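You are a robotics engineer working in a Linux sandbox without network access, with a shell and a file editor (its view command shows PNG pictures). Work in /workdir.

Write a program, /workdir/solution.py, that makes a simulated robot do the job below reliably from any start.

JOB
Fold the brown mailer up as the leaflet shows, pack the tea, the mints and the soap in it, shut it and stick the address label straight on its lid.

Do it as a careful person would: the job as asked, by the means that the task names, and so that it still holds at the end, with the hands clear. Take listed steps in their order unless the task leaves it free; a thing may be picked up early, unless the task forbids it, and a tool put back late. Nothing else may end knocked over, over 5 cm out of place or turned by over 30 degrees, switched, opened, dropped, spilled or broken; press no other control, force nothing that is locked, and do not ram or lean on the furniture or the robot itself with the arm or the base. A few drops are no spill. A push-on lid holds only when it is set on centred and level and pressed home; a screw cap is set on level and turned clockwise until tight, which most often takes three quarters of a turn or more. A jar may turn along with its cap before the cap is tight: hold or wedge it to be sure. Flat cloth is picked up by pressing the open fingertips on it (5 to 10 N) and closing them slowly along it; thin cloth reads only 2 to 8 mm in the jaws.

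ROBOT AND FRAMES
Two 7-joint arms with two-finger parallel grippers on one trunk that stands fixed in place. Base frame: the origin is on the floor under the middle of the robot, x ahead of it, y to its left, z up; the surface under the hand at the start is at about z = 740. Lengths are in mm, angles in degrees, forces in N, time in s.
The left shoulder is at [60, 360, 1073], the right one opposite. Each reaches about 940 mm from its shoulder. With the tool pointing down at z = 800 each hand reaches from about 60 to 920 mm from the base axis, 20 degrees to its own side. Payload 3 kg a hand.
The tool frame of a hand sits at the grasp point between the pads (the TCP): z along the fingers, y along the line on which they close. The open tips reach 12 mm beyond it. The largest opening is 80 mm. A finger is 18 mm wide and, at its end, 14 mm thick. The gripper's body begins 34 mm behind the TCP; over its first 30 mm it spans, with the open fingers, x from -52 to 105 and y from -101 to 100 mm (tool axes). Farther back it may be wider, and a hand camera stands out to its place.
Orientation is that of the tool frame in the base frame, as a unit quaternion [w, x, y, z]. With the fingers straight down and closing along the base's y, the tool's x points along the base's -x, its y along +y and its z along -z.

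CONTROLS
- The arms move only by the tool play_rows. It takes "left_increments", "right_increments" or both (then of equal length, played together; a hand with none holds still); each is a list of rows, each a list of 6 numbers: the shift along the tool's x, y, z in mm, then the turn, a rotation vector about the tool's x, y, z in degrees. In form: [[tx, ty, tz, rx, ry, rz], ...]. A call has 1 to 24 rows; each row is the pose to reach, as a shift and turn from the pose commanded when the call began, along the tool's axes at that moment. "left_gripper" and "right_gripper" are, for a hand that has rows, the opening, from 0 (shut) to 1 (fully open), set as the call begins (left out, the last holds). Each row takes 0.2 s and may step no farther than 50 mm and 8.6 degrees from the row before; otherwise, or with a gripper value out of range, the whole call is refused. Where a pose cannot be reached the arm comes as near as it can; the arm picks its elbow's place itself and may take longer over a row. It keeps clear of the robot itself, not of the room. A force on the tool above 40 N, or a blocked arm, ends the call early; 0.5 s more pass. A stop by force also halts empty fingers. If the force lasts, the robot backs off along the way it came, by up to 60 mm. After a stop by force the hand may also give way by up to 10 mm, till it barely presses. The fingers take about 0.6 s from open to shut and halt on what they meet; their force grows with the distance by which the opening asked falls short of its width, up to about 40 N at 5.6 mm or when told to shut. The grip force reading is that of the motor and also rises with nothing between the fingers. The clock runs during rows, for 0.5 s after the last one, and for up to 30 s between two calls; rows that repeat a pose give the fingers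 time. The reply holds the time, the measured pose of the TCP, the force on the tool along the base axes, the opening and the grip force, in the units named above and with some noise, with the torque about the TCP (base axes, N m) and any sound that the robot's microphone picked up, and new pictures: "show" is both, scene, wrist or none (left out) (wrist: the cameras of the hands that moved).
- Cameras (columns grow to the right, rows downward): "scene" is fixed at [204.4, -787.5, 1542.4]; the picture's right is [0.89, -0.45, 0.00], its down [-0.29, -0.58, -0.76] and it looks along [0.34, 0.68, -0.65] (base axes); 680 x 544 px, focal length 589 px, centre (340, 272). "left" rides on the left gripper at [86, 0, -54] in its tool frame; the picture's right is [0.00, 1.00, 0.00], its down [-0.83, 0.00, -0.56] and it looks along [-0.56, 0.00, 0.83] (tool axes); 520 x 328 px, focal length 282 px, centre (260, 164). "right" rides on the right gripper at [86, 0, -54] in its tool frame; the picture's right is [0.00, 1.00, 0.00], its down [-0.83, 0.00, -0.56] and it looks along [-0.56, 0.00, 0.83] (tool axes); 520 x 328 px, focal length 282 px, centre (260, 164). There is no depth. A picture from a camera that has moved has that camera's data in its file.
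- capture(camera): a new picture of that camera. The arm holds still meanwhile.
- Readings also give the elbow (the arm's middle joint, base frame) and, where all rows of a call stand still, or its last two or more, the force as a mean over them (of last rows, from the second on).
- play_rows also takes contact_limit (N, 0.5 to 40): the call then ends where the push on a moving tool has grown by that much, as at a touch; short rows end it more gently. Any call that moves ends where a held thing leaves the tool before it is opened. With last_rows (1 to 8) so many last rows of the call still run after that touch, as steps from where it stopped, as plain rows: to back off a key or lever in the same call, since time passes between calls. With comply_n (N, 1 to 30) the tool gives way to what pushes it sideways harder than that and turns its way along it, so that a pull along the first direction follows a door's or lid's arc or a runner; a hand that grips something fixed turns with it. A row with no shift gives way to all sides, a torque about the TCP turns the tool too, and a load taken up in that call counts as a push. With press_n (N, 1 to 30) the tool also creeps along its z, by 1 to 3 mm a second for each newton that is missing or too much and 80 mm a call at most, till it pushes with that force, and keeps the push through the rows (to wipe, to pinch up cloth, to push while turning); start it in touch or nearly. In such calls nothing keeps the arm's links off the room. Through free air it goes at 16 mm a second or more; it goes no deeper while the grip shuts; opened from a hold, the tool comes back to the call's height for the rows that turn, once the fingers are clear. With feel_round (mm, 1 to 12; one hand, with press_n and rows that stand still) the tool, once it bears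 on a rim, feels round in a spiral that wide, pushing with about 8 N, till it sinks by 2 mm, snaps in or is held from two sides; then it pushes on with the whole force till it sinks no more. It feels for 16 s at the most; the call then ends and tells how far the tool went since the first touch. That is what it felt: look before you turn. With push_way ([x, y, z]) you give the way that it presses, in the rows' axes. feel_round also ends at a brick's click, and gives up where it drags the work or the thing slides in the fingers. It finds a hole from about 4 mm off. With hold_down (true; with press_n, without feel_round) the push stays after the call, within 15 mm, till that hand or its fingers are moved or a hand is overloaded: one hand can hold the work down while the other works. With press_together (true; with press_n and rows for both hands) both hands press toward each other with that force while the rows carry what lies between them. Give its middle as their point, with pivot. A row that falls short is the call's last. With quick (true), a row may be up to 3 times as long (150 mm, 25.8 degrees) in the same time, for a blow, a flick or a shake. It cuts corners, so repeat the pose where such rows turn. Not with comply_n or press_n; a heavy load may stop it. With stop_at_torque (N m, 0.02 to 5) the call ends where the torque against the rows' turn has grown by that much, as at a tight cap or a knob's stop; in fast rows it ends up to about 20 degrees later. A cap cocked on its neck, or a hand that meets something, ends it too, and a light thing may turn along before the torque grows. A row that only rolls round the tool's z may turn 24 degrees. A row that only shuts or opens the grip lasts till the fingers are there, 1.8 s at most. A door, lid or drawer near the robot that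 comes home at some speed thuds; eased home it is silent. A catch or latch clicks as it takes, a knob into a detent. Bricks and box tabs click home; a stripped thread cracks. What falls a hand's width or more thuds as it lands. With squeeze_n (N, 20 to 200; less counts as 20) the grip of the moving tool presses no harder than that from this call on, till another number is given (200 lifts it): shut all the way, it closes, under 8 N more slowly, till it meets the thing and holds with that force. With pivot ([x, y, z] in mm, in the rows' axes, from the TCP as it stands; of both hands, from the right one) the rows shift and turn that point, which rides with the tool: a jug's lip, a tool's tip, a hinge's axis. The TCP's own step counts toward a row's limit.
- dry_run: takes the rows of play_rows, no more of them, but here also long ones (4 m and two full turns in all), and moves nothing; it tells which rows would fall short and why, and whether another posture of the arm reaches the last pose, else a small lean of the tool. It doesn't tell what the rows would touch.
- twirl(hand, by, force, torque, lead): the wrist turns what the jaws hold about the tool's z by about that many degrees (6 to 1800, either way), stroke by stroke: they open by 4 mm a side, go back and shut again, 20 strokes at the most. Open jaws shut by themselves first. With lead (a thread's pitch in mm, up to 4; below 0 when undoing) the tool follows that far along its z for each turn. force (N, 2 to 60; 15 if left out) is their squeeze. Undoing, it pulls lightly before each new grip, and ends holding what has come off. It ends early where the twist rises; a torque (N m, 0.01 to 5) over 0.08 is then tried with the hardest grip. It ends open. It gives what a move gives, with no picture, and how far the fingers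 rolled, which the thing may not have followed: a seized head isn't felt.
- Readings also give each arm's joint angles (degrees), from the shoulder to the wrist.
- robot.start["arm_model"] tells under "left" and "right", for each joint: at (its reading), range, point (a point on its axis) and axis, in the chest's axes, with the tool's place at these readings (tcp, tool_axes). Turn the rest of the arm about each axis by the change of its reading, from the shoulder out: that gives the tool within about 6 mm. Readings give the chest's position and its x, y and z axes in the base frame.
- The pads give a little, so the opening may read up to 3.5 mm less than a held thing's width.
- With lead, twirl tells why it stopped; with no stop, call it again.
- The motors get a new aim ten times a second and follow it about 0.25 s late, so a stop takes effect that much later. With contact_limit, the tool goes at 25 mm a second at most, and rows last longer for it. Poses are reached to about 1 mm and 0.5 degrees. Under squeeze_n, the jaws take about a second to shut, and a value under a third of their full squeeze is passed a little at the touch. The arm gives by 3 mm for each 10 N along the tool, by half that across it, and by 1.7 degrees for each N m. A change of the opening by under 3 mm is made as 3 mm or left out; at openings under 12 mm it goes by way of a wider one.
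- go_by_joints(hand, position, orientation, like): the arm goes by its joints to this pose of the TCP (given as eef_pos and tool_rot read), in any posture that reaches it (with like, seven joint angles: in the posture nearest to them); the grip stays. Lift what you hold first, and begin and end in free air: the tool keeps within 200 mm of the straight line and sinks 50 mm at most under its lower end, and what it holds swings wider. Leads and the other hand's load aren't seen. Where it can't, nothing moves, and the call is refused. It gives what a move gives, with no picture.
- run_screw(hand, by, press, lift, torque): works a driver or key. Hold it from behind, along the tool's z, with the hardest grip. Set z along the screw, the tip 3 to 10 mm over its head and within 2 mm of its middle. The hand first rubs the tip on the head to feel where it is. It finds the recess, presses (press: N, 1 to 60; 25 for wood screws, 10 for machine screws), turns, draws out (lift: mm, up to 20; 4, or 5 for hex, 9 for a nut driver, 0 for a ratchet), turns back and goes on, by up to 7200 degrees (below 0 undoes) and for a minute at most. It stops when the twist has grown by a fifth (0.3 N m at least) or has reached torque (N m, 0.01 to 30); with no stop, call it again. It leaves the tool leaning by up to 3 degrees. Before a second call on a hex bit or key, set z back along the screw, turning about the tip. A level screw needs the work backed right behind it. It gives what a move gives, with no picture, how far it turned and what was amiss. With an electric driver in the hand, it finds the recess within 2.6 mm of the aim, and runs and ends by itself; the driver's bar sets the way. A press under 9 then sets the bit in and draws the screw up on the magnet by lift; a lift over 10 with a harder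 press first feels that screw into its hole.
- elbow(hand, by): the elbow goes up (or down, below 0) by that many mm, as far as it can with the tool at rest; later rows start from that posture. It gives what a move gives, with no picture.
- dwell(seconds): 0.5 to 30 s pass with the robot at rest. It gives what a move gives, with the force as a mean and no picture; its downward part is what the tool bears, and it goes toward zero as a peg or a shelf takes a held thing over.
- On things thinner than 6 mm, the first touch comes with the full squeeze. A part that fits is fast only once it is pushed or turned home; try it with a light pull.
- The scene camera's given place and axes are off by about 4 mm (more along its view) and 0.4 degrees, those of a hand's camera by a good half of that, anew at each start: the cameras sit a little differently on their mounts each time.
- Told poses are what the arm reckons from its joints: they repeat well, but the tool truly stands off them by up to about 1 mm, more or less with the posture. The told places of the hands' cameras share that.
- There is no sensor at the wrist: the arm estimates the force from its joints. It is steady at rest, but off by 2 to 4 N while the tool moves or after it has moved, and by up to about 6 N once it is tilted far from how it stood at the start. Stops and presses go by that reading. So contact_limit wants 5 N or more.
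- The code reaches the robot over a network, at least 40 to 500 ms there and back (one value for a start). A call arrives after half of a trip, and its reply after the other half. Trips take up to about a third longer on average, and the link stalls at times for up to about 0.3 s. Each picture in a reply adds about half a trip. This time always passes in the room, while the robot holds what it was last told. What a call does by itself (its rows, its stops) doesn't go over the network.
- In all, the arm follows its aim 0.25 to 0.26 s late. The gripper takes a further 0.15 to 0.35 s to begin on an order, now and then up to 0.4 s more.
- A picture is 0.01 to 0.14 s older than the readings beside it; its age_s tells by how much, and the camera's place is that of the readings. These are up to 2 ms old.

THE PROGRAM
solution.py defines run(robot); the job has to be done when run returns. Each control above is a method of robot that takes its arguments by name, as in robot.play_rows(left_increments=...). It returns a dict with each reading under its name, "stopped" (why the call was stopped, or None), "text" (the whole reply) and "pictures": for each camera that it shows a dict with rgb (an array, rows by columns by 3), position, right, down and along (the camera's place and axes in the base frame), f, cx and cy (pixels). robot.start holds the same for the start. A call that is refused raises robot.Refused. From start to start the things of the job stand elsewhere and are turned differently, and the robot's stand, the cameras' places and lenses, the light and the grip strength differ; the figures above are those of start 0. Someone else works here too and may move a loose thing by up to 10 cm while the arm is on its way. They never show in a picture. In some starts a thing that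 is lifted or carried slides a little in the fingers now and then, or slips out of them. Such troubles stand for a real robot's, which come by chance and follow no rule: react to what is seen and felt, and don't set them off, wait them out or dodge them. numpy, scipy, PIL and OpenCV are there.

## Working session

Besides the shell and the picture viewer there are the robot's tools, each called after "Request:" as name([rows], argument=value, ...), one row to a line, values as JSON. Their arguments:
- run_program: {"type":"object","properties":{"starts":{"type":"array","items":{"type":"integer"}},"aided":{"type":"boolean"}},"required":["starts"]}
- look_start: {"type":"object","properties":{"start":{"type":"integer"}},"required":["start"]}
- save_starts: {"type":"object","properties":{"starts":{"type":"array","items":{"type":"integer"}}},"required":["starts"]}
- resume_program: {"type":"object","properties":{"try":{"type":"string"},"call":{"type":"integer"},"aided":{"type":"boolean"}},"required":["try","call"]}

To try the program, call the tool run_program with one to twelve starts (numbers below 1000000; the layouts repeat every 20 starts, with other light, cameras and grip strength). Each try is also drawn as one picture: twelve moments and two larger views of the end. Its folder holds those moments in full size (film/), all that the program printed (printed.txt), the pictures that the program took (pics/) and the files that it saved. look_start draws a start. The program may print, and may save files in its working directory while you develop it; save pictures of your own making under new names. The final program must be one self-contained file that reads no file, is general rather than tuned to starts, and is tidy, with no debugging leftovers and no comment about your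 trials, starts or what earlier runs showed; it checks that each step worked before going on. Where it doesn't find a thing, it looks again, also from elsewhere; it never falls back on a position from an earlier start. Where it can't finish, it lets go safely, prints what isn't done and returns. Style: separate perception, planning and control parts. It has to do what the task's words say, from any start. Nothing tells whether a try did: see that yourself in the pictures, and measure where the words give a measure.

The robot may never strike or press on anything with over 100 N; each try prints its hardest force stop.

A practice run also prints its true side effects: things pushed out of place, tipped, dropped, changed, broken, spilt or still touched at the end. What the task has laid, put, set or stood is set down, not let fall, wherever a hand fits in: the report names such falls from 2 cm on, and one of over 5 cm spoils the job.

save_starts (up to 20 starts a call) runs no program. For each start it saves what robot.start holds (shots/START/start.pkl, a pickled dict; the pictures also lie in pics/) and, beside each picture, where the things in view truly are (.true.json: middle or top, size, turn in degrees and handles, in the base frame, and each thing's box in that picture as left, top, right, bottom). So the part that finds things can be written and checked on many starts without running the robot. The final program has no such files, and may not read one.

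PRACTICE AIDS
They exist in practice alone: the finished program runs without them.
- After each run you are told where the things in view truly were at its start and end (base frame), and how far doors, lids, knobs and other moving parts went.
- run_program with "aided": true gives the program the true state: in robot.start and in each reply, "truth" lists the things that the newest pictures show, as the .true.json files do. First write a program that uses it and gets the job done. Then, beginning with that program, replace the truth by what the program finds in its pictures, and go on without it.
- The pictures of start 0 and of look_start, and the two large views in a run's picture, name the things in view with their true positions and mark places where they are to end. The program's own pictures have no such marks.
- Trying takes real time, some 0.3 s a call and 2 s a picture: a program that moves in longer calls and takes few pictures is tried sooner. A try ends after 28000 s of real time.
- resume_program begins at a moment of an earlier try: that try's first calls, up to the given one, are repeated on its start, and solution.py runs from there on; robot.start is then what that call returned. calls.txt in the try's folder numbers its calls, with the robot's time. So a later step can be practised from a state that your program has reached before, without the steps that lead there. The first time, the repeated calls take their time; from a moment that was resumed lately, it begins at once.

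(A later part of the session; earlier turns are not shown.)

View /workdir/tmp/ends.png

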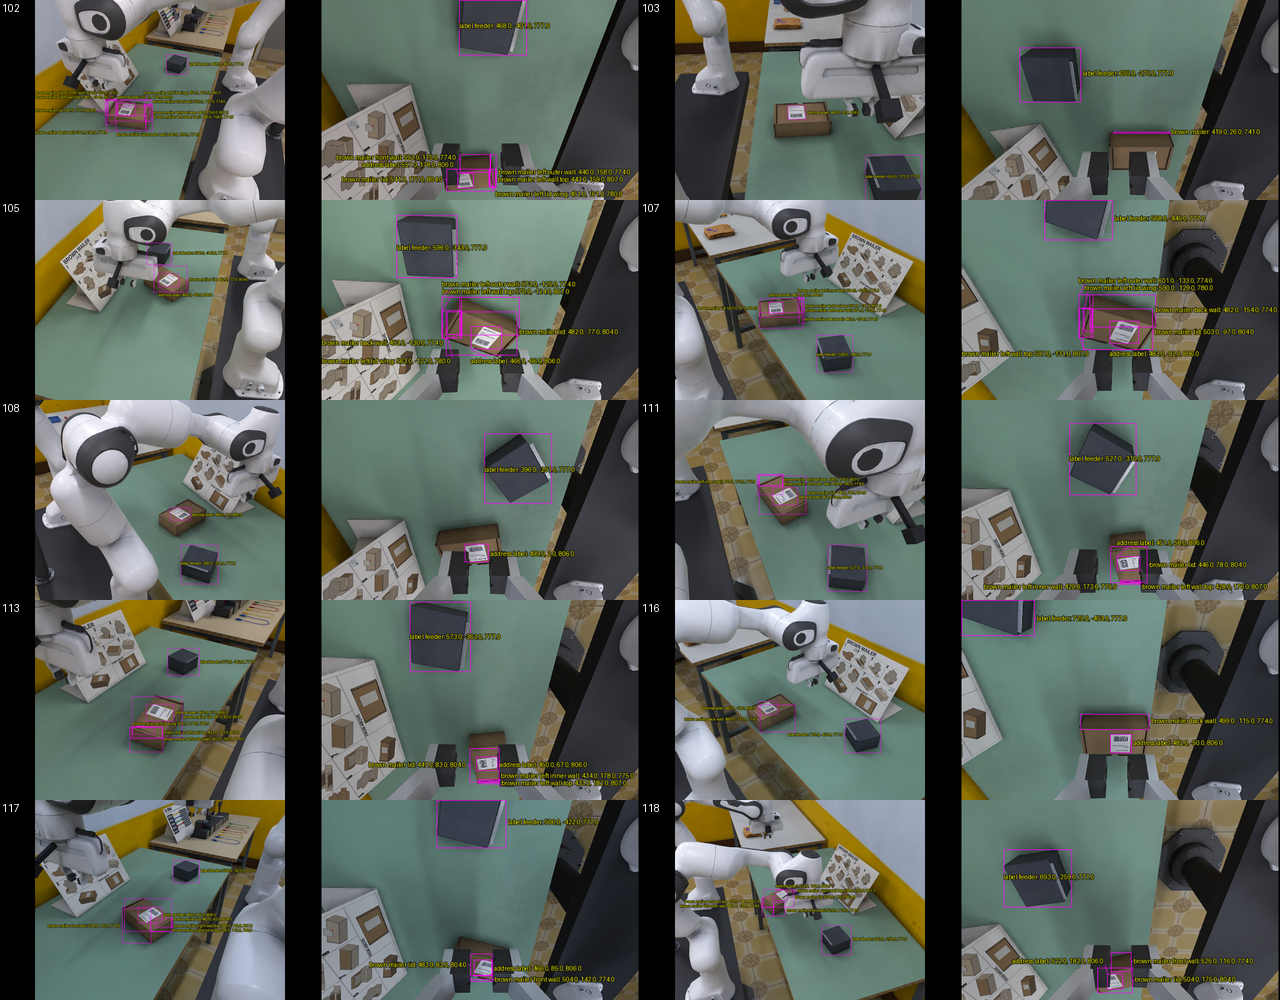

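Request:
run_program(starts=[100,101,104,106,109,110,112,114,115,119])

```text
start 100: the program ran to its end; ended at 1560 s after 867 calls; force stops 0; side effects: none; picture: runs/087_start100/film.png
truly, at the start (base frame, mm): brown mailer middle [570.0, -114.0, 741.0], turned 62.0 degrees; tea middle [550.0, 219.0, 750.0], turned -29.0 degrees; brown mailer inside top [567.0, -113.0, 743.0], turned 62.0 degrees; mints middle [763.0, 155.0, 749.0], turned 26.0 degrees; soap middle [437.0, 246.0, 750.0], turned -169.0 degrees; address label middle [738.0, -449.0, 815.0], turned -69.0 degrees; brown mailer left wall top middle [490.0, -266.0, 741.0], turned to 0.0 degrees (shut 90.0, open 0.0); brown mailer left outer wall middle [507.0, -235.0, 741.0], turned to 0.0 degrees (shut 90.0, open 0.0); brown mailer left inner wall middle [473.0, -298.0, 741.0], turned to 0.0 degrees (shut 90.0, open 0.0); brown mailer left back ear middle [429.0, -184.0, 741.0], turned to 0.0 degrees (shut 90.0, open 0.0); brown mailer left front ear middle [593.0, -271.0, 741.0], turned to -0.0 degrees (shut 90.0, open 0.0); brown mailer left lid wing middle [350.0, -129.0, 741.0], turned to 0.0 degrees (shut 90.0, open 0.0); brown mailer back wall middle [487.0, -70.0, 741.0], turned to -0.0 degrees (shut 90.0, open 0.0); brown mailer front wall middle [653.0, -158.0, 741.0], turned to 0.0 degrees (shut 90.0, open 0.0); brown mailer right back ear middle [548.0, 42.0, 741.0], turned to 0.0 degrees (shut 90.0, open 0.0); brown mailer right inner wall middle [667.0, 69.0, 741.0], turned to 0.0 degrees (shut 90.0, open 0.0)
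truly, at the end (base frame, mm): brown mailer middle [614.0, -103.0, 803.0], turned 80.0 degrees; tea middle [626.0, 510.0, 750.0], turned -29.0 degrees; mints middle [763.0, 155.0, 749.0], turned 26.0 degrees; soap middle [437.0, 246.0, 750.0], turned -169.0 degrees; address label middle [738.0, -449.0, 815.0], turned -69.0 degrees; brown mailer left wall top middle [533.0, -191.0, 803.0], turned to 88.4 degrees (shut 90.0, open 0.0); brown mailer left outer wall middle [565.0, -200.0, 803.0], turned to 89.6 degrees (shut 90.0, open 0.0); brown mailer left inner wall middle [565.0, -193.0, 803.0], turned to 90.9 degrees (shut 90.0, open 0.0); brown mailer front wall middle [583.0, -98.0, 864.0], turned to 90.6 degrees (shut 90.0, open 0.0); brown mailer left lid wing middle [471.0, -197.0, 742.0], turned to 1.1 degrees (shut 90.0, open 0.0)
truly, parts that move: brown mailer left wall top turns from 90 (shut) to 0 (open) degrees: 0 at the start, 0 to 89.6 on the way, 88.4 at the end; brown mailer left outer wall turns from 90 (shut) to 0 (open) degrees: 0 at the start, 0 to 90.4 on the way, 89.6 at the end; brown mailer left inner wall turns from 90 (shut) to 0 (open) degrees: 0 at the start, 0 to 114.9 on the way, 90.9 at the end; brown mailer left back ear turns from 90 (shut) to 0 (open) degrees: 0 at the start, 0 to 169.2 on the way, 89.5 at the end; brown mailer left front ear turns from 90 (shut) to 0 (open) degrees: -0 at the start, -0 to 168.6 on the way, 89.6 at the end; brown mailer left lid wing turns from 90 (shut) to 0 (open) degrees: 0 at the start, 0 to 1.3 on the way, 1.1 at the end; brown mailer back wall turns from 90 (shut) to 0 (open) degrees: -0 at the start, -0 to 90.2 on the way, 90.1 at the end; brown mailer front wall turns from 90 (shut) to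 0 (open) degrees: 0 at the start, -7.3 to 92.2 on the way, 90.6 at the end
not done: lock 1 of the side walls
not done: fold 2 of the wings
not done: set the box upright
not done: pack the tea, mints, soap
not done: shut the lid
not done: take the label
not done: lay the label on the lid
not done: press the label on

start 101: the program ran to its end; ended at 985 s after 504 calls; force stops 0; side effects: none; picture: runs/087_start101/film.png
truly, at the start (base frame, mm): brown mailer middle [504.0, -2.0, 741.0], turned -73.0 degrees; tea middle [626.0, 408.0, 750.0], turned 169.0 degrees; brown mailer inside top [508.0, -1.0, 743.0], turned -73.0 degrees; mints middle [658.0, 310.0, 749.0], turned 65.0 degrees; soap middle [435.0, 302.0, 750.0], turned -126.0 degrees; address label middle [648.0, -229.0, 815.0], turned -85.0 degrees; label feeder middle [688.0, -226.0, 777.0], turned -85.0 degrees; brown mailer right back ear middle [630.0, -97.0, 741.0], turned to 0.0 degrees (shut 90.0, open 0.0); brown mailer right wall top middle [555.0, -166.0, 741.0], turned to 0.0 degrees (shut 90.0, open 0.0); brown mailer right inner wall middle [565.0, -200.0, 741.0], turned to 0.0 degrees (shut 90.0, open 0.0); brown mailer right outer wall middle [544.0, -132.0, 741.0], turned to 0.0 degrees (shut 90.0, open 0.0); brown mailer right lid wing middle [717.0, -58.0, 741.0], turned to 0.0 degrees (shut 90.0, open 0.0); brown mailer right front ear middle [453.0, -151.0, 741.0], turned to -0.0 degrees (shut 90.0, open 0.0); brown mailer back wall middle [594.0, 25.0, 741.0], turned to -0.0 degrees (shut 90.0, open 0.0); brown mailer lid middle [682.0, 53.0, 741.0], turned to -0.0 degrees (shut 90.0, open 0.0); brown mailer left inner wall middle [443.0, 196.0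, 741.0], turned to 0.0 degrees (shut 90.0, open 0.0)
truly, at the end (base frame, mm): address label middle [449.0, 62.0, 806.0], turned 99.0 degrees; brown mailer left wall top middle [429.0, 180.0, 807.0], turned to 88.9 degrees (shut 90.0, open 0.0); brown mailer left outer wall middle [428.0, 183.0, 774.0], turned to 89.6 degrees (shut 90.0, open 0.0); brown mailer left lid wing middle [431.0, 172.0, 780.0], turned to 89.6 degrees (shut 90.0, open 0.0); brown mailer left inner wall middle [430.0, 176.0, 775.0], turned to 90.4 degrees (shut 90.0, open 0.0); label feeder middle [688.0, -226.0, 777.0], turned -85.0 degrees; brown mailer lid middle [446.0, 81.0, 804.0], turned to 91.5 degrees (shut 90.0, open 0.0)
truly, parts that move: brown mailer right back ear turns from 90 (shut) to 0 (open) degrees: 0 at the start, 0 to 167.7 on the way, 89.6 at the end; brown mailer right wall top turns from 90 (shut) to 0 (open) degrees: 0 at the start, 0 to 99.1 on the way, 88.7 at the end; brown mailer right inner wall turns from 90 (shut) to 0 (open) degrees: 0 at the start, 0 to 109.5 on the way, 90.6 at the end; brown mailer right outer wall turns from 90 (shut) to 0 (open) degrees: 0 at the start, 0 to 90.4 on the way, 89.6 at the end; brown mailer right lid wing turns from 90 (shut) to 0 (open) degrees: 0 at the start, 0 to 167 on the way, 90.1 at the end; brown mailer right front ear turns from 90 (shut) to 0 (open) degrees: -0 at the start, -0 to 168.2 on the way, 89.5 at the end; brown mailer back wall turns from 90 (shut) to 0 (open) degrees: -0 at the start, -0 to 91.2 on the way, 90.7 at the end; brown mailer lid turns from 90 (shut) to 0 (open) degrees: -0 at the start, -0.7 to 91.5 on the way, 91.5 at the end

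start 104: the program ran to its end; ended at 979 s after 511 calls; force stops 0; side effects: none; picture: runs/087_start104/film.png
truly, at the start (base frame, mm): brown mailer middle [549.0, -10.0, 741.0], turned -137.0 degrees; tea middle [660.0, 342.0, 750.0], turned -41.0 degrees; brown mailer inside top [551.0, -13.0, 743.0], turned -137.0 degrees; mints middle [424.0, 374.0, 749.0], turned 11.0 degrees; soap middle [526.0, 270.0, 750.0], turned -29.0 degrees; address label middle [464.0, -291.0, 815.0], turned -110.0 degrees; label feeder middle [501.0, -305.0, 777.0], turned -110.0 degrees; brown mailer right back ear middle [517.0, -165.0, 741.0], turned to 0.0 degrees (shut 90.0, open 0.0); brown mailer right lid wing middle [590.0, -227.0, 741.0], turned to 0.0 degrees (shut 90.0, open 0.0); brown mailer back wall middle [612.0, -80.0, 741.0], turned to -0.0 degrees (shut 90.0, open 0.0); brown mailer right outer wall middle [448.0, -102.0, 741.0], turned to 0.0 degrees (shut 90.0, open 0.0); brown mailer lid middle [675.0, -148.0, 741.0], turned to -0.0 degrees (shut 90.0, open 0.0); brown mailer right wall top middle [422.0, -127.0, 741.0], turned to 0.0 degrees (shut 90.0, open 0.0); brown mailer right inner wall middle [396.0, -150.0, 741.0], turned to 0.0 degrees (shut 90.0, open 0.0); brown mailer tuck flap middle [735.0, -213.0, 741.0], turned to -0.0 degrees (shut 90.0, open 0.0); brown mailer right front ear middle [392.0, -28.0, 741.0], turned to -0.0 degrees (shut 90.0, open 0.0)
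truly, at the end (base frame, mm): address label middle [466.0, 90.0, 806.0], turned -19.0 degrees; label feeder middle [501.0, -305.0, 777.0], turned -110.0 degrees; brown mailer right wall top middle [389.0, 119.0, 807.0], turned to 88.7 degrees (shut 90.0, open 0.0); brown mailer front wall middle [504.0, 142.0, 774.0], turned to 89.3 degrees (shut 90.0, open 0.0); brown mailer lid middle [483.0, 84.0, 804.0], turned to 91.2 degrees (shut 90.0, open 0.0); brown mailer right lid wing middle [396.0, 115.0, 780.0], turned to 89.1 degrees (shut 90.0, open 0.0)
truly, parts that move: brown mailer right back ear turns from 90 (shut) to 0 (open) degrees: 0 at the start, 0 to 168.6 on the way, 89.6 at the end; brown mailer right lid wing turns from 90 (shut) to 0 (open) degrees: 0 at the start, 0 to 165.9 on the way, 89.1 at the end; brown mailer back wall turns from 90 (shut) to 0 (open) degrees: -0 at the start, -0 to 91.2 on the way, 91 at the end; brown mailer right outer wall turns from 90 (shut) to 0 (open) degrees: 0 at the start, 0 to 90.4 on the way, 89.6 at the end; brown mailer lid turns from 90 (shut) to 0 (open) degrees: -0 at the start, -2.1 to 91.4 on the way, 91.2 at the end; brown mailer right wall top turns from 90 (shut) to 0 (open) degrees: 0 at the start, 0 to 99.6 on the way, 88.7 at the end; brown mailer right inner wall turns from 90 (shut) to 0 (open) degrees: 0 at the start, 0 to 111.6 on the way, 90.6 at the end; brown mailer tuck flap turns from 90 (shut) to 0 (open) degrees: -0 at the start, -0.2 to 101.2 on the way, 88.4 at the end

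start 106: the program ran to its end; ended at 1092 s after 544 calls; force stops 0; side effects: none; picture: runs/087_start106/film.png
truly, at the start (base frame, mm): brown mailer middle [440.0, 175.0, 741.0], turned -117.0 degrees; tea middle [715.0, 426.0, 750.0], turned -110.0 degrees; brown mailer inside top [444.0, 173.0, 743.0], turned -117.0 degrees; mints middle [533.0, 468.0, 749.0], turned 145.0 degrees; soap middle [407.0, 450.0, 750.0], turned 148.0 degrees; address label middle [603.0, -135.0, 815.0], turned -84.0 degrees; brown mailer back wall middle [524.0, 132.0, 741.0], turned to -0.0 degrees (shut 90.0, open 0.0); brown mailer right back ear middle [465.0, 19.0, 741.0], turned to 0.0 degrees (shut 90.0, open 0.0); brown mailer lid middle [606.0, 90.0, 741.0], turned to -0.0 degrees (shut 90.0, open 0.0); brown mailer right lid wing middle [555.0, -14.0, 741.0], turned to 0.0 degrees (shut 90.0, open 0.0); brown mailer right outer wall middle [379.0, 53.0, 741.0], turned to 0.0 degrees (shut 90.0, open 0.0); brown mailer tuck flap middle [686.0, 50.0, 741.0], turned to -0.0 degrees (shut 90.0, open 0.0); brown mailer left front ear middle [415.0, 330.0, 741.0], turned to -0.0 degrees (shut 90.0, open 0.0); brown mailer left back ear middle [581.0, 246.0, 741.0], turned to 0.0 degrees (shut 90.0, open 0.0); brown mailer left lid wing middle [660.0, 193.0, 741.0], turned to 0.0 degrees (shut 90.0, open 0.0); brown mailer right inner wall middle [346.0, -10.0, 741.0], turned to 0.0 degrees (shut 90.0, open 0.0)
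truly, at the end (base frame, mm): brown mailer middle [519.0, 113.0, 741.0], turned 0.0 degrees; address label middle [538.0, 117.0, 806.0], turned 180.0 degrees; brown mailer back wall middle [519.0, 174.0, 774.0], turned to 91.0 degrees (shut 90.0, open 0.0); brown mailer lid middle [519.0, 114.0, 804.0], turned to 91.2 degrees (shut 90.0, open 0.0); brown mailer left wall top middle [419.0, 113.0, 807.0], turned to 88.2 degrees (shut 90.0, open 0.0); brown mailer right wall top middle [620.0, 114.0, 807.0], turned to 80.9 degrees (shut 90.0, open 0.0); brown mailer left lid wing middle [427.0, 114.0, 780.0], turned to 89.3 degrees (shut 90.0, open 0.0); brown mailer left inner wall middle [423.0, 113.0, 775.0], turned to 91.2 degrees (shut 90.0, open 0.0)
truly, parts that move: brown mailer back wall turns from 90 (shut) to 0 (open) degrees: -0 at the start, -0 to 91.2 on the way, 91 at the end; brown mailer right back ear turns from 90 (shut) to 0 (open) degrees: 0 at the start, 0 to 169 on the way, 92.9 at the end; brown mailer lid turns from 90 (shut) to 0 (open) degrees: -0 at the start, -0.5 to 91.5 on the way, 91.2 at the end; brown mailer right lid wing turns from 90 (shut) to 0 (open) degrees: 0 at the start, 0 to 167.5 on the way, 89.5 at the end; brown mailer right outer wall turns from 90 (shut) to 0 (open) degrees: 0 at the start, 0 to 90.4 on the way, 89.6 at the end; brown mailer tuck flap turns from 90 (shut) to 0 (open) degrees: -0 at the start, -0 to 101.4 on the way, 88.4 at the end; brown mailer left front ear turns from 90 (shut) to 0 (open) degrees: -0 at the start, -0 to 168.2 on the way, 89.5 at the end; brown mailer left back ear turns from 90 (shut) to 0 (open) degrees: 0 at the start, 0 to 168.1 on the way, 89.6 at the end

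start 109: the program ran to its end; ended at 1144 s after 570 calls; force stops 0; side effects: none; picture: runs/087_start109/film.png
truly, at the start (base frame, mm): brown mailer middle [424.0, -83.0, 741.0], turned -100.0 degrees; tea middle [649.0, 225.0, 750.0], turned 138.0 degrees; brown mailer inside top [428.0, -83.0, 743.0], turned -100.0 degrees; mints middle [349.0, 288.0, 749.0], turned -126.0 degrees; soap middle [568.0, 356.0, 750.0], turned -34.0 degrees; address label middle [539.0, -387.0, 815.0], turned -125.0 degrees; brown mailer tuck flap middle [695.0, -130.0, 741.0], turned to -0.0 degrees (shut 90.0, open 0.0); brown mailer right lid wing middle [588.0, -230.0, 741.0], turned to 0.0 degrees (shut 90.0, open 0.0); brown mailer lid middle [607.0, -115.0, 741.0], turned to -0.0 degrees (shut 90.0, open 0.0); brown mailer left inner wall middle [460.0, 121.0, 741.0], turned to 0.0 degrees (shut 90.0, open 0.0); brown mailer left wall top middle [453.0, 87.0, 741.0], turned to 0.0 degrees (shut 90.0, open 0.0); brown mailer right back ear middle [493.0, -224.0, 741.0], turned to 0.0 degrees (shut 90.0, open 0.0); leaflet middle [897.0, -42.0, 873.0], turned -85.0 degrees; brown mailer back wall middle [517.0, -99.0, 741.0], turned to -0.0 degrees (shut 90.0, open 0.0); label feeder middle [572.0, -411.0, 777.0], turned -125.0 degrees; brown mailer left outer wall middle [447.0, 51.0, 741.0], turned to 0.0 degrees (shut 90.0, open 0.0)
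truly, at the end (base frame, mm): address label middle [401.0, 22.0, 806.0], turned 1.0 degrees; label feeder middle [572.0, -411.0, 777.0], turned -125.0 degrees
truly, parts that move: brown mailer tuck flap turns from 90 (shut) to 0 (open) degrees: -0 at the start, -0 to 101.6 on the way, 88.1 at the end; brown mailer right lid wing turns from 90 (shut) to 0 (open) degrees: 0 at the start, 0 to 166.4 on the way, 89.4 at the end; brown mailer lid turns from 90 (shut) to 0 (open) degrees: -0 at the start, -1 to 91.5 on the way, 91.5 at the end; brown mailer left inner wall turns from 90 (shut) to 0 (open) degrees: 0 at the start, 0 to 114.4 on the way, 91.5 at the end; brown mailer left wall top turns from 90 (shut) to 0 (open) degrees: 0 at the start, 0 to 99.3 on the way, 87.9 at the end; brown mailer right back ear turns from 90 (shut) to 0 (open) degrees: 0 at the start, 0 to 168.4 on the way, 89.6 at the end; brown mailer back wall turns from 90 (shut) to 0 (open) degrees: -0 at the start, -0 to 91.2 on the way, 90.7 at the end; brown mailer left outer wall turns from 90 (shut) to 0 (open) degrees: 0 at the start, 0 to 90.4 on the way, 89.6 at the end
raise the walls: the walls do not stand
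pack the soap: the soap has moved

start 110: the program ran to its end; ended at 1583 s after 742 calls; force stops 0; side effects: none; picture: runs/087_start110/film.png
truly, at the start (base frame, mm): brown mailer middle [345.0, 65.0, 741.0], turned -68.0 degrees; tea middle [357.0, 426.0, 750.0], turned 84.0 degrees; brown mailer inside top [348.0, 67.0, 743.0], turned -68.0 degrees; mints middle [606.0, 312.0, 749.0], turned -145.0 degrees; soap middle [491.0, 452.0, 750.0], turned 38.0 degrees; address label middle [453.0, -325.0, 815.0], turned -69.0 degrees; brown mailer left lid wing middle [474.0, 243.0, 741.0], turned to 0.0 degrees (shut 90.0, open 0.0); brown mailer right outer wall middle [396.0, -61.0, 741.0], turned to 0.0 degrees (shut 90.0, open 0.0); brown mailer right wall top middle [409.0, -94.0, 741.0], turned to 0.0 degrees (shut 90.0, open 0.0); brown mailer right inner wall middle [422.0, -127.0, 741.0], turned to 0.0 degrees (shut 90.0, open 0.0); brown mailer right back ear middle [478.0, -18.0, 741.0], turned to 0.0 degrees (shut 90.0, open 0.0); brown mailer right front ear middle [307.0, -88.0, 741.0], turned to -0.0 degrees (shut 90.0, open 0.0); brown mailer left back ear middle [383.0, 218.0, 741.0], turned to 0.0 degrees (shut 90.0, open 0.0); brown mailer tuck flap middle [600.0, 168.0, 741.0], turned to -0.0 degrees (shut 90.0, open 0.0); brown mailer back wall middle [432.0, 100.0, 741.0], turned to -0.0 degrees (shut 90.0, open 0.0); brown mailer front wall middle [258.0, 30.0, 741.0], turned to 0.0 degrees (shut 90.0, open 0.0)
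truly, at the end (base frame, mm): address label middle [420.0, 130.0, 806.0], turned -179.0 degrees; label feeder middle [491.0, -311.0, 777.0], turned -69.0 degrees; brown mailer front wall middle [440.0, 187.0, 774.0], turned to 89.4 degrees (shut 90.0, open 0.0); brown mailer tuck flap middle [440.0, 184.0, 773.0], turned to 88.1 degrees (shut 90.0, open 0.0); brown mailer left wall top middle [541.0, 127.0, 807.0], turned to 87.4 degrees (shut 90.0, open 0.0); brown mailer lid middle [440.0, 125.0, 804.0], turned to 91.5 degrees (shut 90.0, open 0.0); brown mailer right wall top middle [340.0, 124.0, 807.0], turned to 89.2 degrees (shut 90.0, open 0.0); brown mailer left inner wall middle [537.0, 127.0, 775.0], turned to 92.0 degrees (shut 90.0, open 0.0); brown mailer left outer wall middle [544.0, 127.0, 774.0], turned to 89.6 degrees (shut 90.0, open 0.0)
truly, parts that move: brown mailer left lid wing turns from 90 (shut) to 0 (open) degrees: 0 at the start, 0 to 166.4 on the way, 89.8 at the end; brown mailer right outer wall turns from 90 (shut) to 0 (open) degrees: 0 at the start, 0 to 90.5 on the way, 89.6 at the end; brown mailer right wall top turns from 90 (shut) to 0 (open) degrees: 0 at the start, 0 to 99.4 on the way, 89.2 at the end; brown mailer right inner wall turns from 90 (shut) to 0 (open) degrees: 0 at the start, 0 to 108.3 on the way, 90.1 at the end; brown mailer right back ear turns from 90 (shut) to 0 (open) degrees: 0 at the start, 0 to 168.5 on the way, 89.6 at the end; brown mailer right front ear turns from 90 (shut) to 0 (open) degrees: -0 at the start, -0 to 168.6 on the way, 89.5 at the end; brown mailer left back ear turns from 90 (shut) to 0 (open) degrees: 0 at the start, 0 to 167.7 on the way, 89.6 at the end; brown mailer tuck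 flap turns from 90 (shut) to 0 (open) degrees: -0 at the start, -0 to 101.8 on the way, 88.1 at the end
fold 2 of the ears: stopped in row 7 (left hand): the held thing left the tool; the commanded pose is now the measured one
pack the mints, soap: stopped in row 4 (left hand): the held thing left the tool; the commanded pose is now the measured one
pack the soap: stopped (left hand): the held thing left the tool; the commanded pose is now the measured one
pack the soap: stopped (left hand): the held thing left the tool; the commanded pose is now the measured one

start 112: the program ran to its end; ended at 1173 s after 610 calls; force stops 1, the hardest at 40 N; side effects: none; picture: runs/087_start112/film.png
truly, at the start (base frame, mm): brown mailer middle [325.0, -59.0, 741.0], turned -81.0 degrees; tea middle [580.0, 210.0, 750.0], turned -77.0 degrees; brown mailer inside top [329.0, -58.0, 743.0], turned -81.0 degrees; mints middle [387.0, 187.0, 749.0], turned 115.0 degrees; soap middle [434.0, 363.0, 750.0], turned 31.0 degrees; address label middle [503.0, -346.0, 815.0], turned -124.0 degrees; brown mailer right back ear middle [436.0, -171.0, 741.0], turned to 0.0 degrees (shut 90.0, open 0.0); brown mailer right lid wing middle [528.0, -145.0, 741.0], turned to 0.0 degrees (shut 90.0, open 0.0); brown mailer right outer wall middle [346.0, -193.0, 741.0], turned to 0.0 degrees (shut 90.0, open 0.0); brown mailer right wall top middle [351.0, -229.0, 741.0], turned to 0.0 degrees (shut 90.0, open 0.0); label feeder middle [536.0, -369.0, 777.0], turned -124.0 degrees; brown mailer right inner wall middle [356.0, -264.0, 741.0], turned to 0.0 degrees (shut 90.0, open 0.0); brown mailer lid middle [509.0, -31.0, 741.0], turned to -0.0 degrees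 (shut 90.0, open 0.0); brown mailer back wall middle [418.0, -45.0, 741.0], turned to -0.0 degrees (shut 90.0, open 0.0); brown mailer tuck flap middle [597.0, -17.0, 741.0], turned to -0.0 degrees (shut 90.0, open 0.0); brown mailer right front ear middle [253.0, -199.0, 741.0], turned to -0.0 degrees (shut 90.0, open 0.0)
truly, at the end (base frame, mm): address label middle [401.0, 27.0, 806.0], turned 1.0 degrees; label feeder middle [536.0, -369.0, 777.0], turned -124.0 degrees
truly, parts that move: brown mailer right back ear turns from 90 (shut) to 0 (open) degrees: 0 at the start, 0 to 167.2 on the way, 89.6 at the end; brown mailer right lid wing turns from 90 (shut) to 0 (open) degrees: 0 at the start, 0 to 167 on the way, 89.6 at the end; brown mailer right outer wall turns from 90 (shut) to 0 (open) degrees: 0 at the start, 0 to 90.4 on the way, 89.6 at the end; brown mailer right wall top turns from 90 (shut) to 0 (open) degrees: 0 at the start, 0 to 99.3 on the way, 87.5 at the end; brown mailer right inner wall turns from 90 (shut) to 0 (open) degrees: 0 at the start, 0 to 114.5 on the way, 91.8 at the end; brown mailer lid turns from 90 (shut) to 0 (open) degrees: -0 at the start, -0.7 to 91.5 on the way, 91.5 at the end; brown mailer back wall turns from 90 (shut) to 0 (open) degrees: -0 at the start, -0 to 92 on the way, 90.7 at the end; brown mailer tuck flap turns from 90 (shut) to 0 (open) degrees: -0 at the start, -0 to 101.5 on the way, 88.1 at the end

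start 114: the program ran to its end; ended at 1231 s after 572 calls; force stops 1, the hardest at 40 N; side effects: none; picture: runs/087_start114/film.png
truly, at the start (base frame, mm): brown mailer middle [410.0, -25.0, 741.0], turned -49.0 degrees; tea middle [355.0, 259.0, 750.0], turned 60.0 degrees; brown mailer inside top [413.0, -22.0, 743.0], turned -49.0 degrees; mints middle [601.0, 302.0, 749.0], turned 69.0 degrees; soap middle [342.0, 359.0, 750.0], turned -35.0 degrees; address label middle [574.0, -381.0, 815.0], turned -80.0 degrees; brown mailer left lid wing middle [477.0, 185.0, 741.0], turned to 0.0 degrees (shut 90.0, open 0.0); brown mailer right inner wall middle [545.0, -182.0, 741.0], turned to 0.0 degrees (shut 90.0, open 0.0); brown mailer right wall top middle [522.0, -155.0, 741.0], turned to 0.0 degrees (shut 90.0, open 0.0); brown mailer right outer wall middle [498.0, -128.0, 741.0], turned to 0.0 degrees (shut 90.0, open 0.0); brown mailer right back ear middle [563.0, -61.0, 741.0], turned to 0.0 degrees (shut 90.0, open 0.0); brown mailer tuck flap middle [619.0, 154.0, 741.0], turned to -0.0 degrees (shut 90.0, open 0.0); brown mailer left back ear middle [398.0, 132.0, 741.0], turned to 0.0 degrees (shut 90.0, open 0.0); label feeder middle [614.0, -374.0, 777.0], turned -80.0 degrees; brown mailer lid middle [552.0, 97.0, 741.0], turned to -0.0 degrees (shut 90.0, open 0.0); brown mailer right front ear middle [422.0, -182.0, 741.0], turned to -0.0 degrees (shut 90.0, open 0.0)
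truly, at the end (base frame, mm): address label middle [518.0, 92.0, 806.0], turned 0.0 degrees; label feeder middle [614.0, -374.0, 777.0], turned -80.0 degrees; brown mailer back wall middle [500.0, 155.0, 774.0], turned to 91.2 degrees (shut 90.0, open 0.0); brown mailer lid middle [500.0, 94.0, 804.0], turned to 91.1 degrees (shut 90.0, open 0.0); brown mailer left wall top middle [400.0, 94.0, 807.0], turned to 88.2 degrees (shut 90.0, open 0.0); brown mailer right wall top middle [601.0, 94.0, 807.0], turned to 80.4 degrees (shut 90.0, open 0.0)
truly, parts that move: brown mailer left lid wing turns from 90 (shut) to 0 (open) degrees: 0 at the start, 0 to 165 on the way, 89.5 at the end; brown mailer right inner wall turns from 90 (shut) to 0 (open) degrees: 0 at the start, 0 to 110.4 on the way, 98.9 at the end; brown mailer right wall top turns from 90 (shut) to 0 (open) degrees: 0 at the start, 0 to 99.6 on the way, 80.4 at the end; brown mailer right outer wall turns from 90 (shut) to 0 (open) degrees: 0 at the start, 0 to 90.4 on the way, 89.7 at the end; brown mailer right back ear turns from 90 (shut) to 0 (open) degrees: 0 at the start, 0 to 164.9 on the way, 89.6 at the end; brown mailer tuck flap turns from 90 (shut) to 0 (open) degrees: -0 at the start, -0 to 101.4 on the way, 88.6 at the end; brown mailer left back ear turns from 90 (shut) to 0 (open) degrees: 0 at the start, 0 to 167.2 on the way, 89.6 at the end; brown mailer lid turns from 90 (shut) to 0 (open) degrees: -0 at the start, -0.8 to 91.1 on the way, 91.1 at the end

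start 115: the program ran to its end; ended at 1071 s after 516 calls; force stops 0; side effects: none; picture: runs/087_start115/film.png
truly, at the start (base frame, mm): brown mailer middle [521.0, 103.0, 741.0], turned -137.0 degrees; tea middle [514.0, 340.0, 750.0], turned -171.0 degrees; brown mailer inside top [524.0, 101.0, 743.0], turned -137.0 degrees; mints middle [410.0, 459.0, 749.0], turned 76.0 degrees; soap middle [419.0, 317.0, 750.0], turned -8.0 degrees; address label middle [482.0, -384.0, 815.0], turned -110.0 degrees; brown mailer right lid wing middle [565.0, -113.0, 741.0], turned to 0.0 degrees (shut 90.0, open 0.0); brown mailer right back ear middle [492.0, -51.0, 741.0], turned to 0.0 degrees (shut 90.0, open 0.0); brown mailer lid middle [649.0, -32.0, 741.0], turned to -0.0 degrees (shut 90.0, open 0.0); brown mailer tuck flap middle [710.0, -97.0, 741.0], turned to -0.0 degrees (shut 90.0, open 0.0); brown mailer back wall middle [586.0, 35.0, 741.0], turned to -0.0 degrees (shut 90.0, open 0.0); brown mailer left front ear middle [551.0, 258.0, 741.0], turned to -0.0 degrees (shut 90.0, open 0.0); brown mailer front wall middle [457.0, 172.0, 741.0], turned to 0.0 degrees (shut 90.0, open 0.0); brown mailer right outer wall middle [422.0, 10.0, 741.0], turned to 0.0 degrees (shut 90.0, open 0.0); brown mailer right wall top middle [396.0, -14.0, 741.0], turned to 0.0 degrees (shut 90.0, open 0.0); brown mailer right inner wall middle [370.0, -38.0, 741.0], turned to 0.0 degrees (shut 90.0, open 0.0)
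truly, at the end (base frame, mm): address label middle [505.0, 11.0, 806.0], turned 150.0 degrees; label feeder middle [520.0, -398.0, 777.0], turned -109.0 degrees
truly, parts that move: brown mailer right lid wing turns from 90 (shut) to 0 (open) degrees: 0 at the start, 0 to 166.7 on the way, 89.7 at the end; brown mailer right back ear turns from 90 (shut) to 0 (open) degrees: 0 at the start, 0 to 168.1 on the way, 89.6 at the end; brown mailer lid turns from 90 (shut) to 0 (open) degrees: -0 at the start, -2.3 to 91.3 on the way, 91.3 at the end; brown mailer tuck flap turns from 90 (shut) to 0 (open) degrees: -0 at the start, -0 to 101.4 on the way, 88.3 at the end; brown mailer back wall turns from 90 (shut) to 0 (open) degrees: -0 at the start, -0 to 91.2 on the way, 91 at the end; brown mailer left front ear turns from 90 (shut) to 0 (open) degrees: -0 at the start, -0 to 168.1 on the way, 89.5 at the end; brown mailer front wall turns from 90 (shut) to 0 (open) degrees: 0 at the start, -12.8 to 91.2 on the way, 89.4 at the end; brown mailer right outer wall turns from 90 (shut) to 0 (open) degrees: 0 at the start, 0 to 90.5 on the way, 89.6 at the end
fold 1 of the ears: the soap has moved

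start 119: the program ran to its end; ended at 1035 s after 498 calls; force stops 0; side effects: none; picture: runs/087_start119/film.png
truly, at the start (base frame, mm): brown mailer middle [535.0, -46.0, 741.0], turned -116.0 degrees; tea middle [669.0, 298.0, 750.0], turned -90.0 degrees; brown mailer inside top [539.0, -48.0, 743.0], turned -116.0 degrees; mints middle [578.0, 339.0, 749.0], turned -113.0 degrees; soap middle [476.0, 239.0, 750.0], turned 70.0 degrees; address label middle [499.0, -409.0, 815.0], turned -92.0 degrees; brown mailer right back ear middle [562.0, -201.0, 741.0], turned to 0.0 degrees (shut 90.0, open 0.0); brown mailer right outer wall middle [475.0, -168.0, 741.0], turned to 0.0 degrees (shut 90.0, open 0.0); brown mailer right wall top middle [459.0, -200.0, 741.0], turned to 0.0 degrees (shut 90.0, open 0.0); brown mailer right lid wing middle [652.0, -233.0, 741.0], turned to 0.0 degrees (shut 90.0, open 0.0); brown mailer right inner wall middle [444.0, -232.0, 741.0], turned to 0.0 degrees (shut 90.0, open 0.0); label feeder middle [540.0, -411.0, 777.0], turned -92.0 degrees; brown mailer left front ear middle [508.0, 109.0, 741.0], turned to -0.0 degrees (shut 90.0, open 0.0); brown mailer left inner wall middle [626.0, 140.0, 741.0], turned to 0.0 degrees (shut 90.0, open 0.0); brown mailer back wall middle [620.0, -88.0, 741.0], turned to -0.0 degrees (shut 90.0, open 0.0); brown mailer left wall top middle [611.0, 108.0, 741.0], turned to 0.0 degrees (shut 90.0, open 0.0)
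truly, at the end (base frame, mm): address label middle [423.0, 48.0, 806.0], turned 0.0 degrees; label feeder middle [540.0, -411.0, 777.0], turned -92.0 degrees
truly, parts that move: brown mailer right back ear turns from 90 (shut) to 0 (open) degrees: 0 at the start, 0 to 167.9 on the way, 89.6 at the end; brown mailer right outer wall turns from 90 (shut) to 0 (open) degrees: 0 at the start, 0 to 90.4 on the way, 89.6 at the end; brown mailer right wall top turns from 90 (shut) to 0 (open) degrees: 0 at the start, 0 to 99.2 on the way, 84.3 at the end; brown mailer right lid wing turns from 90 (shut) to 0 (open) degrees: 0 at the start, 0 to 167 on the way, 89.8 at the end; brown mailer right inner wall turns from 90 (shut) to 0 (open) degrees: 0 at the start, 0 to 110 on the way, 95 at the end; brown mailer left front ear turns from 90 (shut) to 0 (open) degrees: -0 at the start, -0 to 167.9 on the way, 89.5 at the end; brown mailer left inner wall turns from 90 (shut) to 0 (open) degrees: 0 at the start, 0 to 111.8 on the way, 90.5 at the end; brown mailer back wall turns from 90 (shut) to 0 (open) degrees: -0 at the start, -0 to 91.2 on the way, 90.7 at the end
```

```bash
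cd /workdir && cat runs/087_start100/printed.txt && ls src && wc -l src/* && cat dv && cat sec && cat tmp/q.sh && cat mont
```

```text
not done: lock 1 of the side walls
not done: fold 2 of the wings
not done: set the box upright
not done: pack the tea, mints, soap
not done: shut the lid
not done: take the label
not done: lay the label on the lid
not done: press the label on
10_geometry.py
20_things.py
30_perception.py
40_arm.py
50_moves.py
60_placement.py
65_acts.py
70_control.py
75_bench.py
80_job.py
   123 src/10_geometry.py
   223 src/20_things.py
   323 src/30_perception.py
   135 src/40_arm.py
   300 src/50_moves.py
   234 src/60_placement.py
   158 src/65_acts.py
   101 src/70_control.py
   357 src/75_bench.py
   350 src/80_job.py
  2304 total
#!/usr/bin/env python
# dv [RUN CALL] [stop=STEP] [x=FILE]: builds solution.py with the dev tail
import sys,glob,pickle,zlib,base64,os
os.chdir('/workdir'); a=[x for x in sys.argv[1:] if '=' not in x]; o=dict(x.split('=') for x in sys.argv[1:] if '=' in x)
tail=open('dev/tail.py').read()
if a:
    f=open(glob.glob(f'runs/{a[0]}*')[0]+'/states.pkl','rb')
    while (d:=pickle.load(f))['n']!=int(a[1]): pass
    tail=tail.replace('STATE=None','STATE=%r'%base64.b64encode(zlib.compress(pickle.dumps(d))).decode())
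if 'stop' in o: tail=tail.replace('STOP=None','STOP=%r'%o['stop'])
open('solution.py','w').write('\n\n'.join([open(f).read() for f in sorted(glob.glob('src/*.py'))]+[tail]+([open(o['x']).read()] if 'x' in o else [])))
#!/bin/bash
# sec RUN STEP [width]: the log sections of a step
for d in /workdir/runs/$1*/; do echo "--- $(basename $d)"; awk -v s="$2" '/^==/{on=($2 ~ s)} on' $d/log.txt | grep -v "refound\|picked\|off like\|REFUSED\|as was asked" | sed -E 's/ +/ /g; s/play_rows //; s/the force on the tool passed its limit at//; s/\(the readings.*//; s/; the commanded.*//; s/ real=[0-9]+//' | cut -c1-${3:-150}; done
q () 
{ 
    awk -v a=$2 -v b=$3 '$1>=a && $1<=b' runs/$1/moves.txt | sed -E 's/play //; s/rows=/n/; s/, /,/g; s/ g=[-0-9.]*//' | cut -c1-230;
    echo
}
#!/usr/bin/env python
import cv2,glob,numpy as np,sys
# mont RUN PATTERN COLS SCALE [LAST] [rot] [x0,y0,x1,y1]
a=sys.argv; F=sorted(glob.glob(f'/workdir/runs/{a[1]}*/pics/*{a[2]}.png'),key=lambda f:int(f.split('/')[-1].split('_')[0])); n=int(a[3]); s=float(a[4])
if len(a)>5: F=eval('F['+a[5]+']') if ':' in a[5] else [F[int(i)] for i in a[5].split(',')]
I=[]
for f in F:
    i=cv2.imread(f)
    if len(a)>7: x0,y0,x1,y1=map(int,a[7].split(',')); i=i[y0:y1,x0:x1]
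    if len(a)>6: i=np.ascontiguousarray(np.rot90(i,int(a[6])))
    i=cv2.resize(i,None,fx=s,fy=s,interpolation=cv2.INTER_CUBIC); cv2.putText(i,f.split('/')[-1][:-4],(3,14),0,.45,(0,255,255)); I.append(i)
H=max(i.shape[0] for i in I); W=max(i.shape[1] for i in I); I=[np.pad(i,((0,H-i.shape[0]),(0,W-i.shape[1]),(0,0))) for i in I]
I+=[I[0]*0]*(-len(I)%n); cv2.imwrite('/workdir/tmp/a.png',np.vstack([np.hstack(I[k:k+n]) for k in range(0,len(I),n)]))
```

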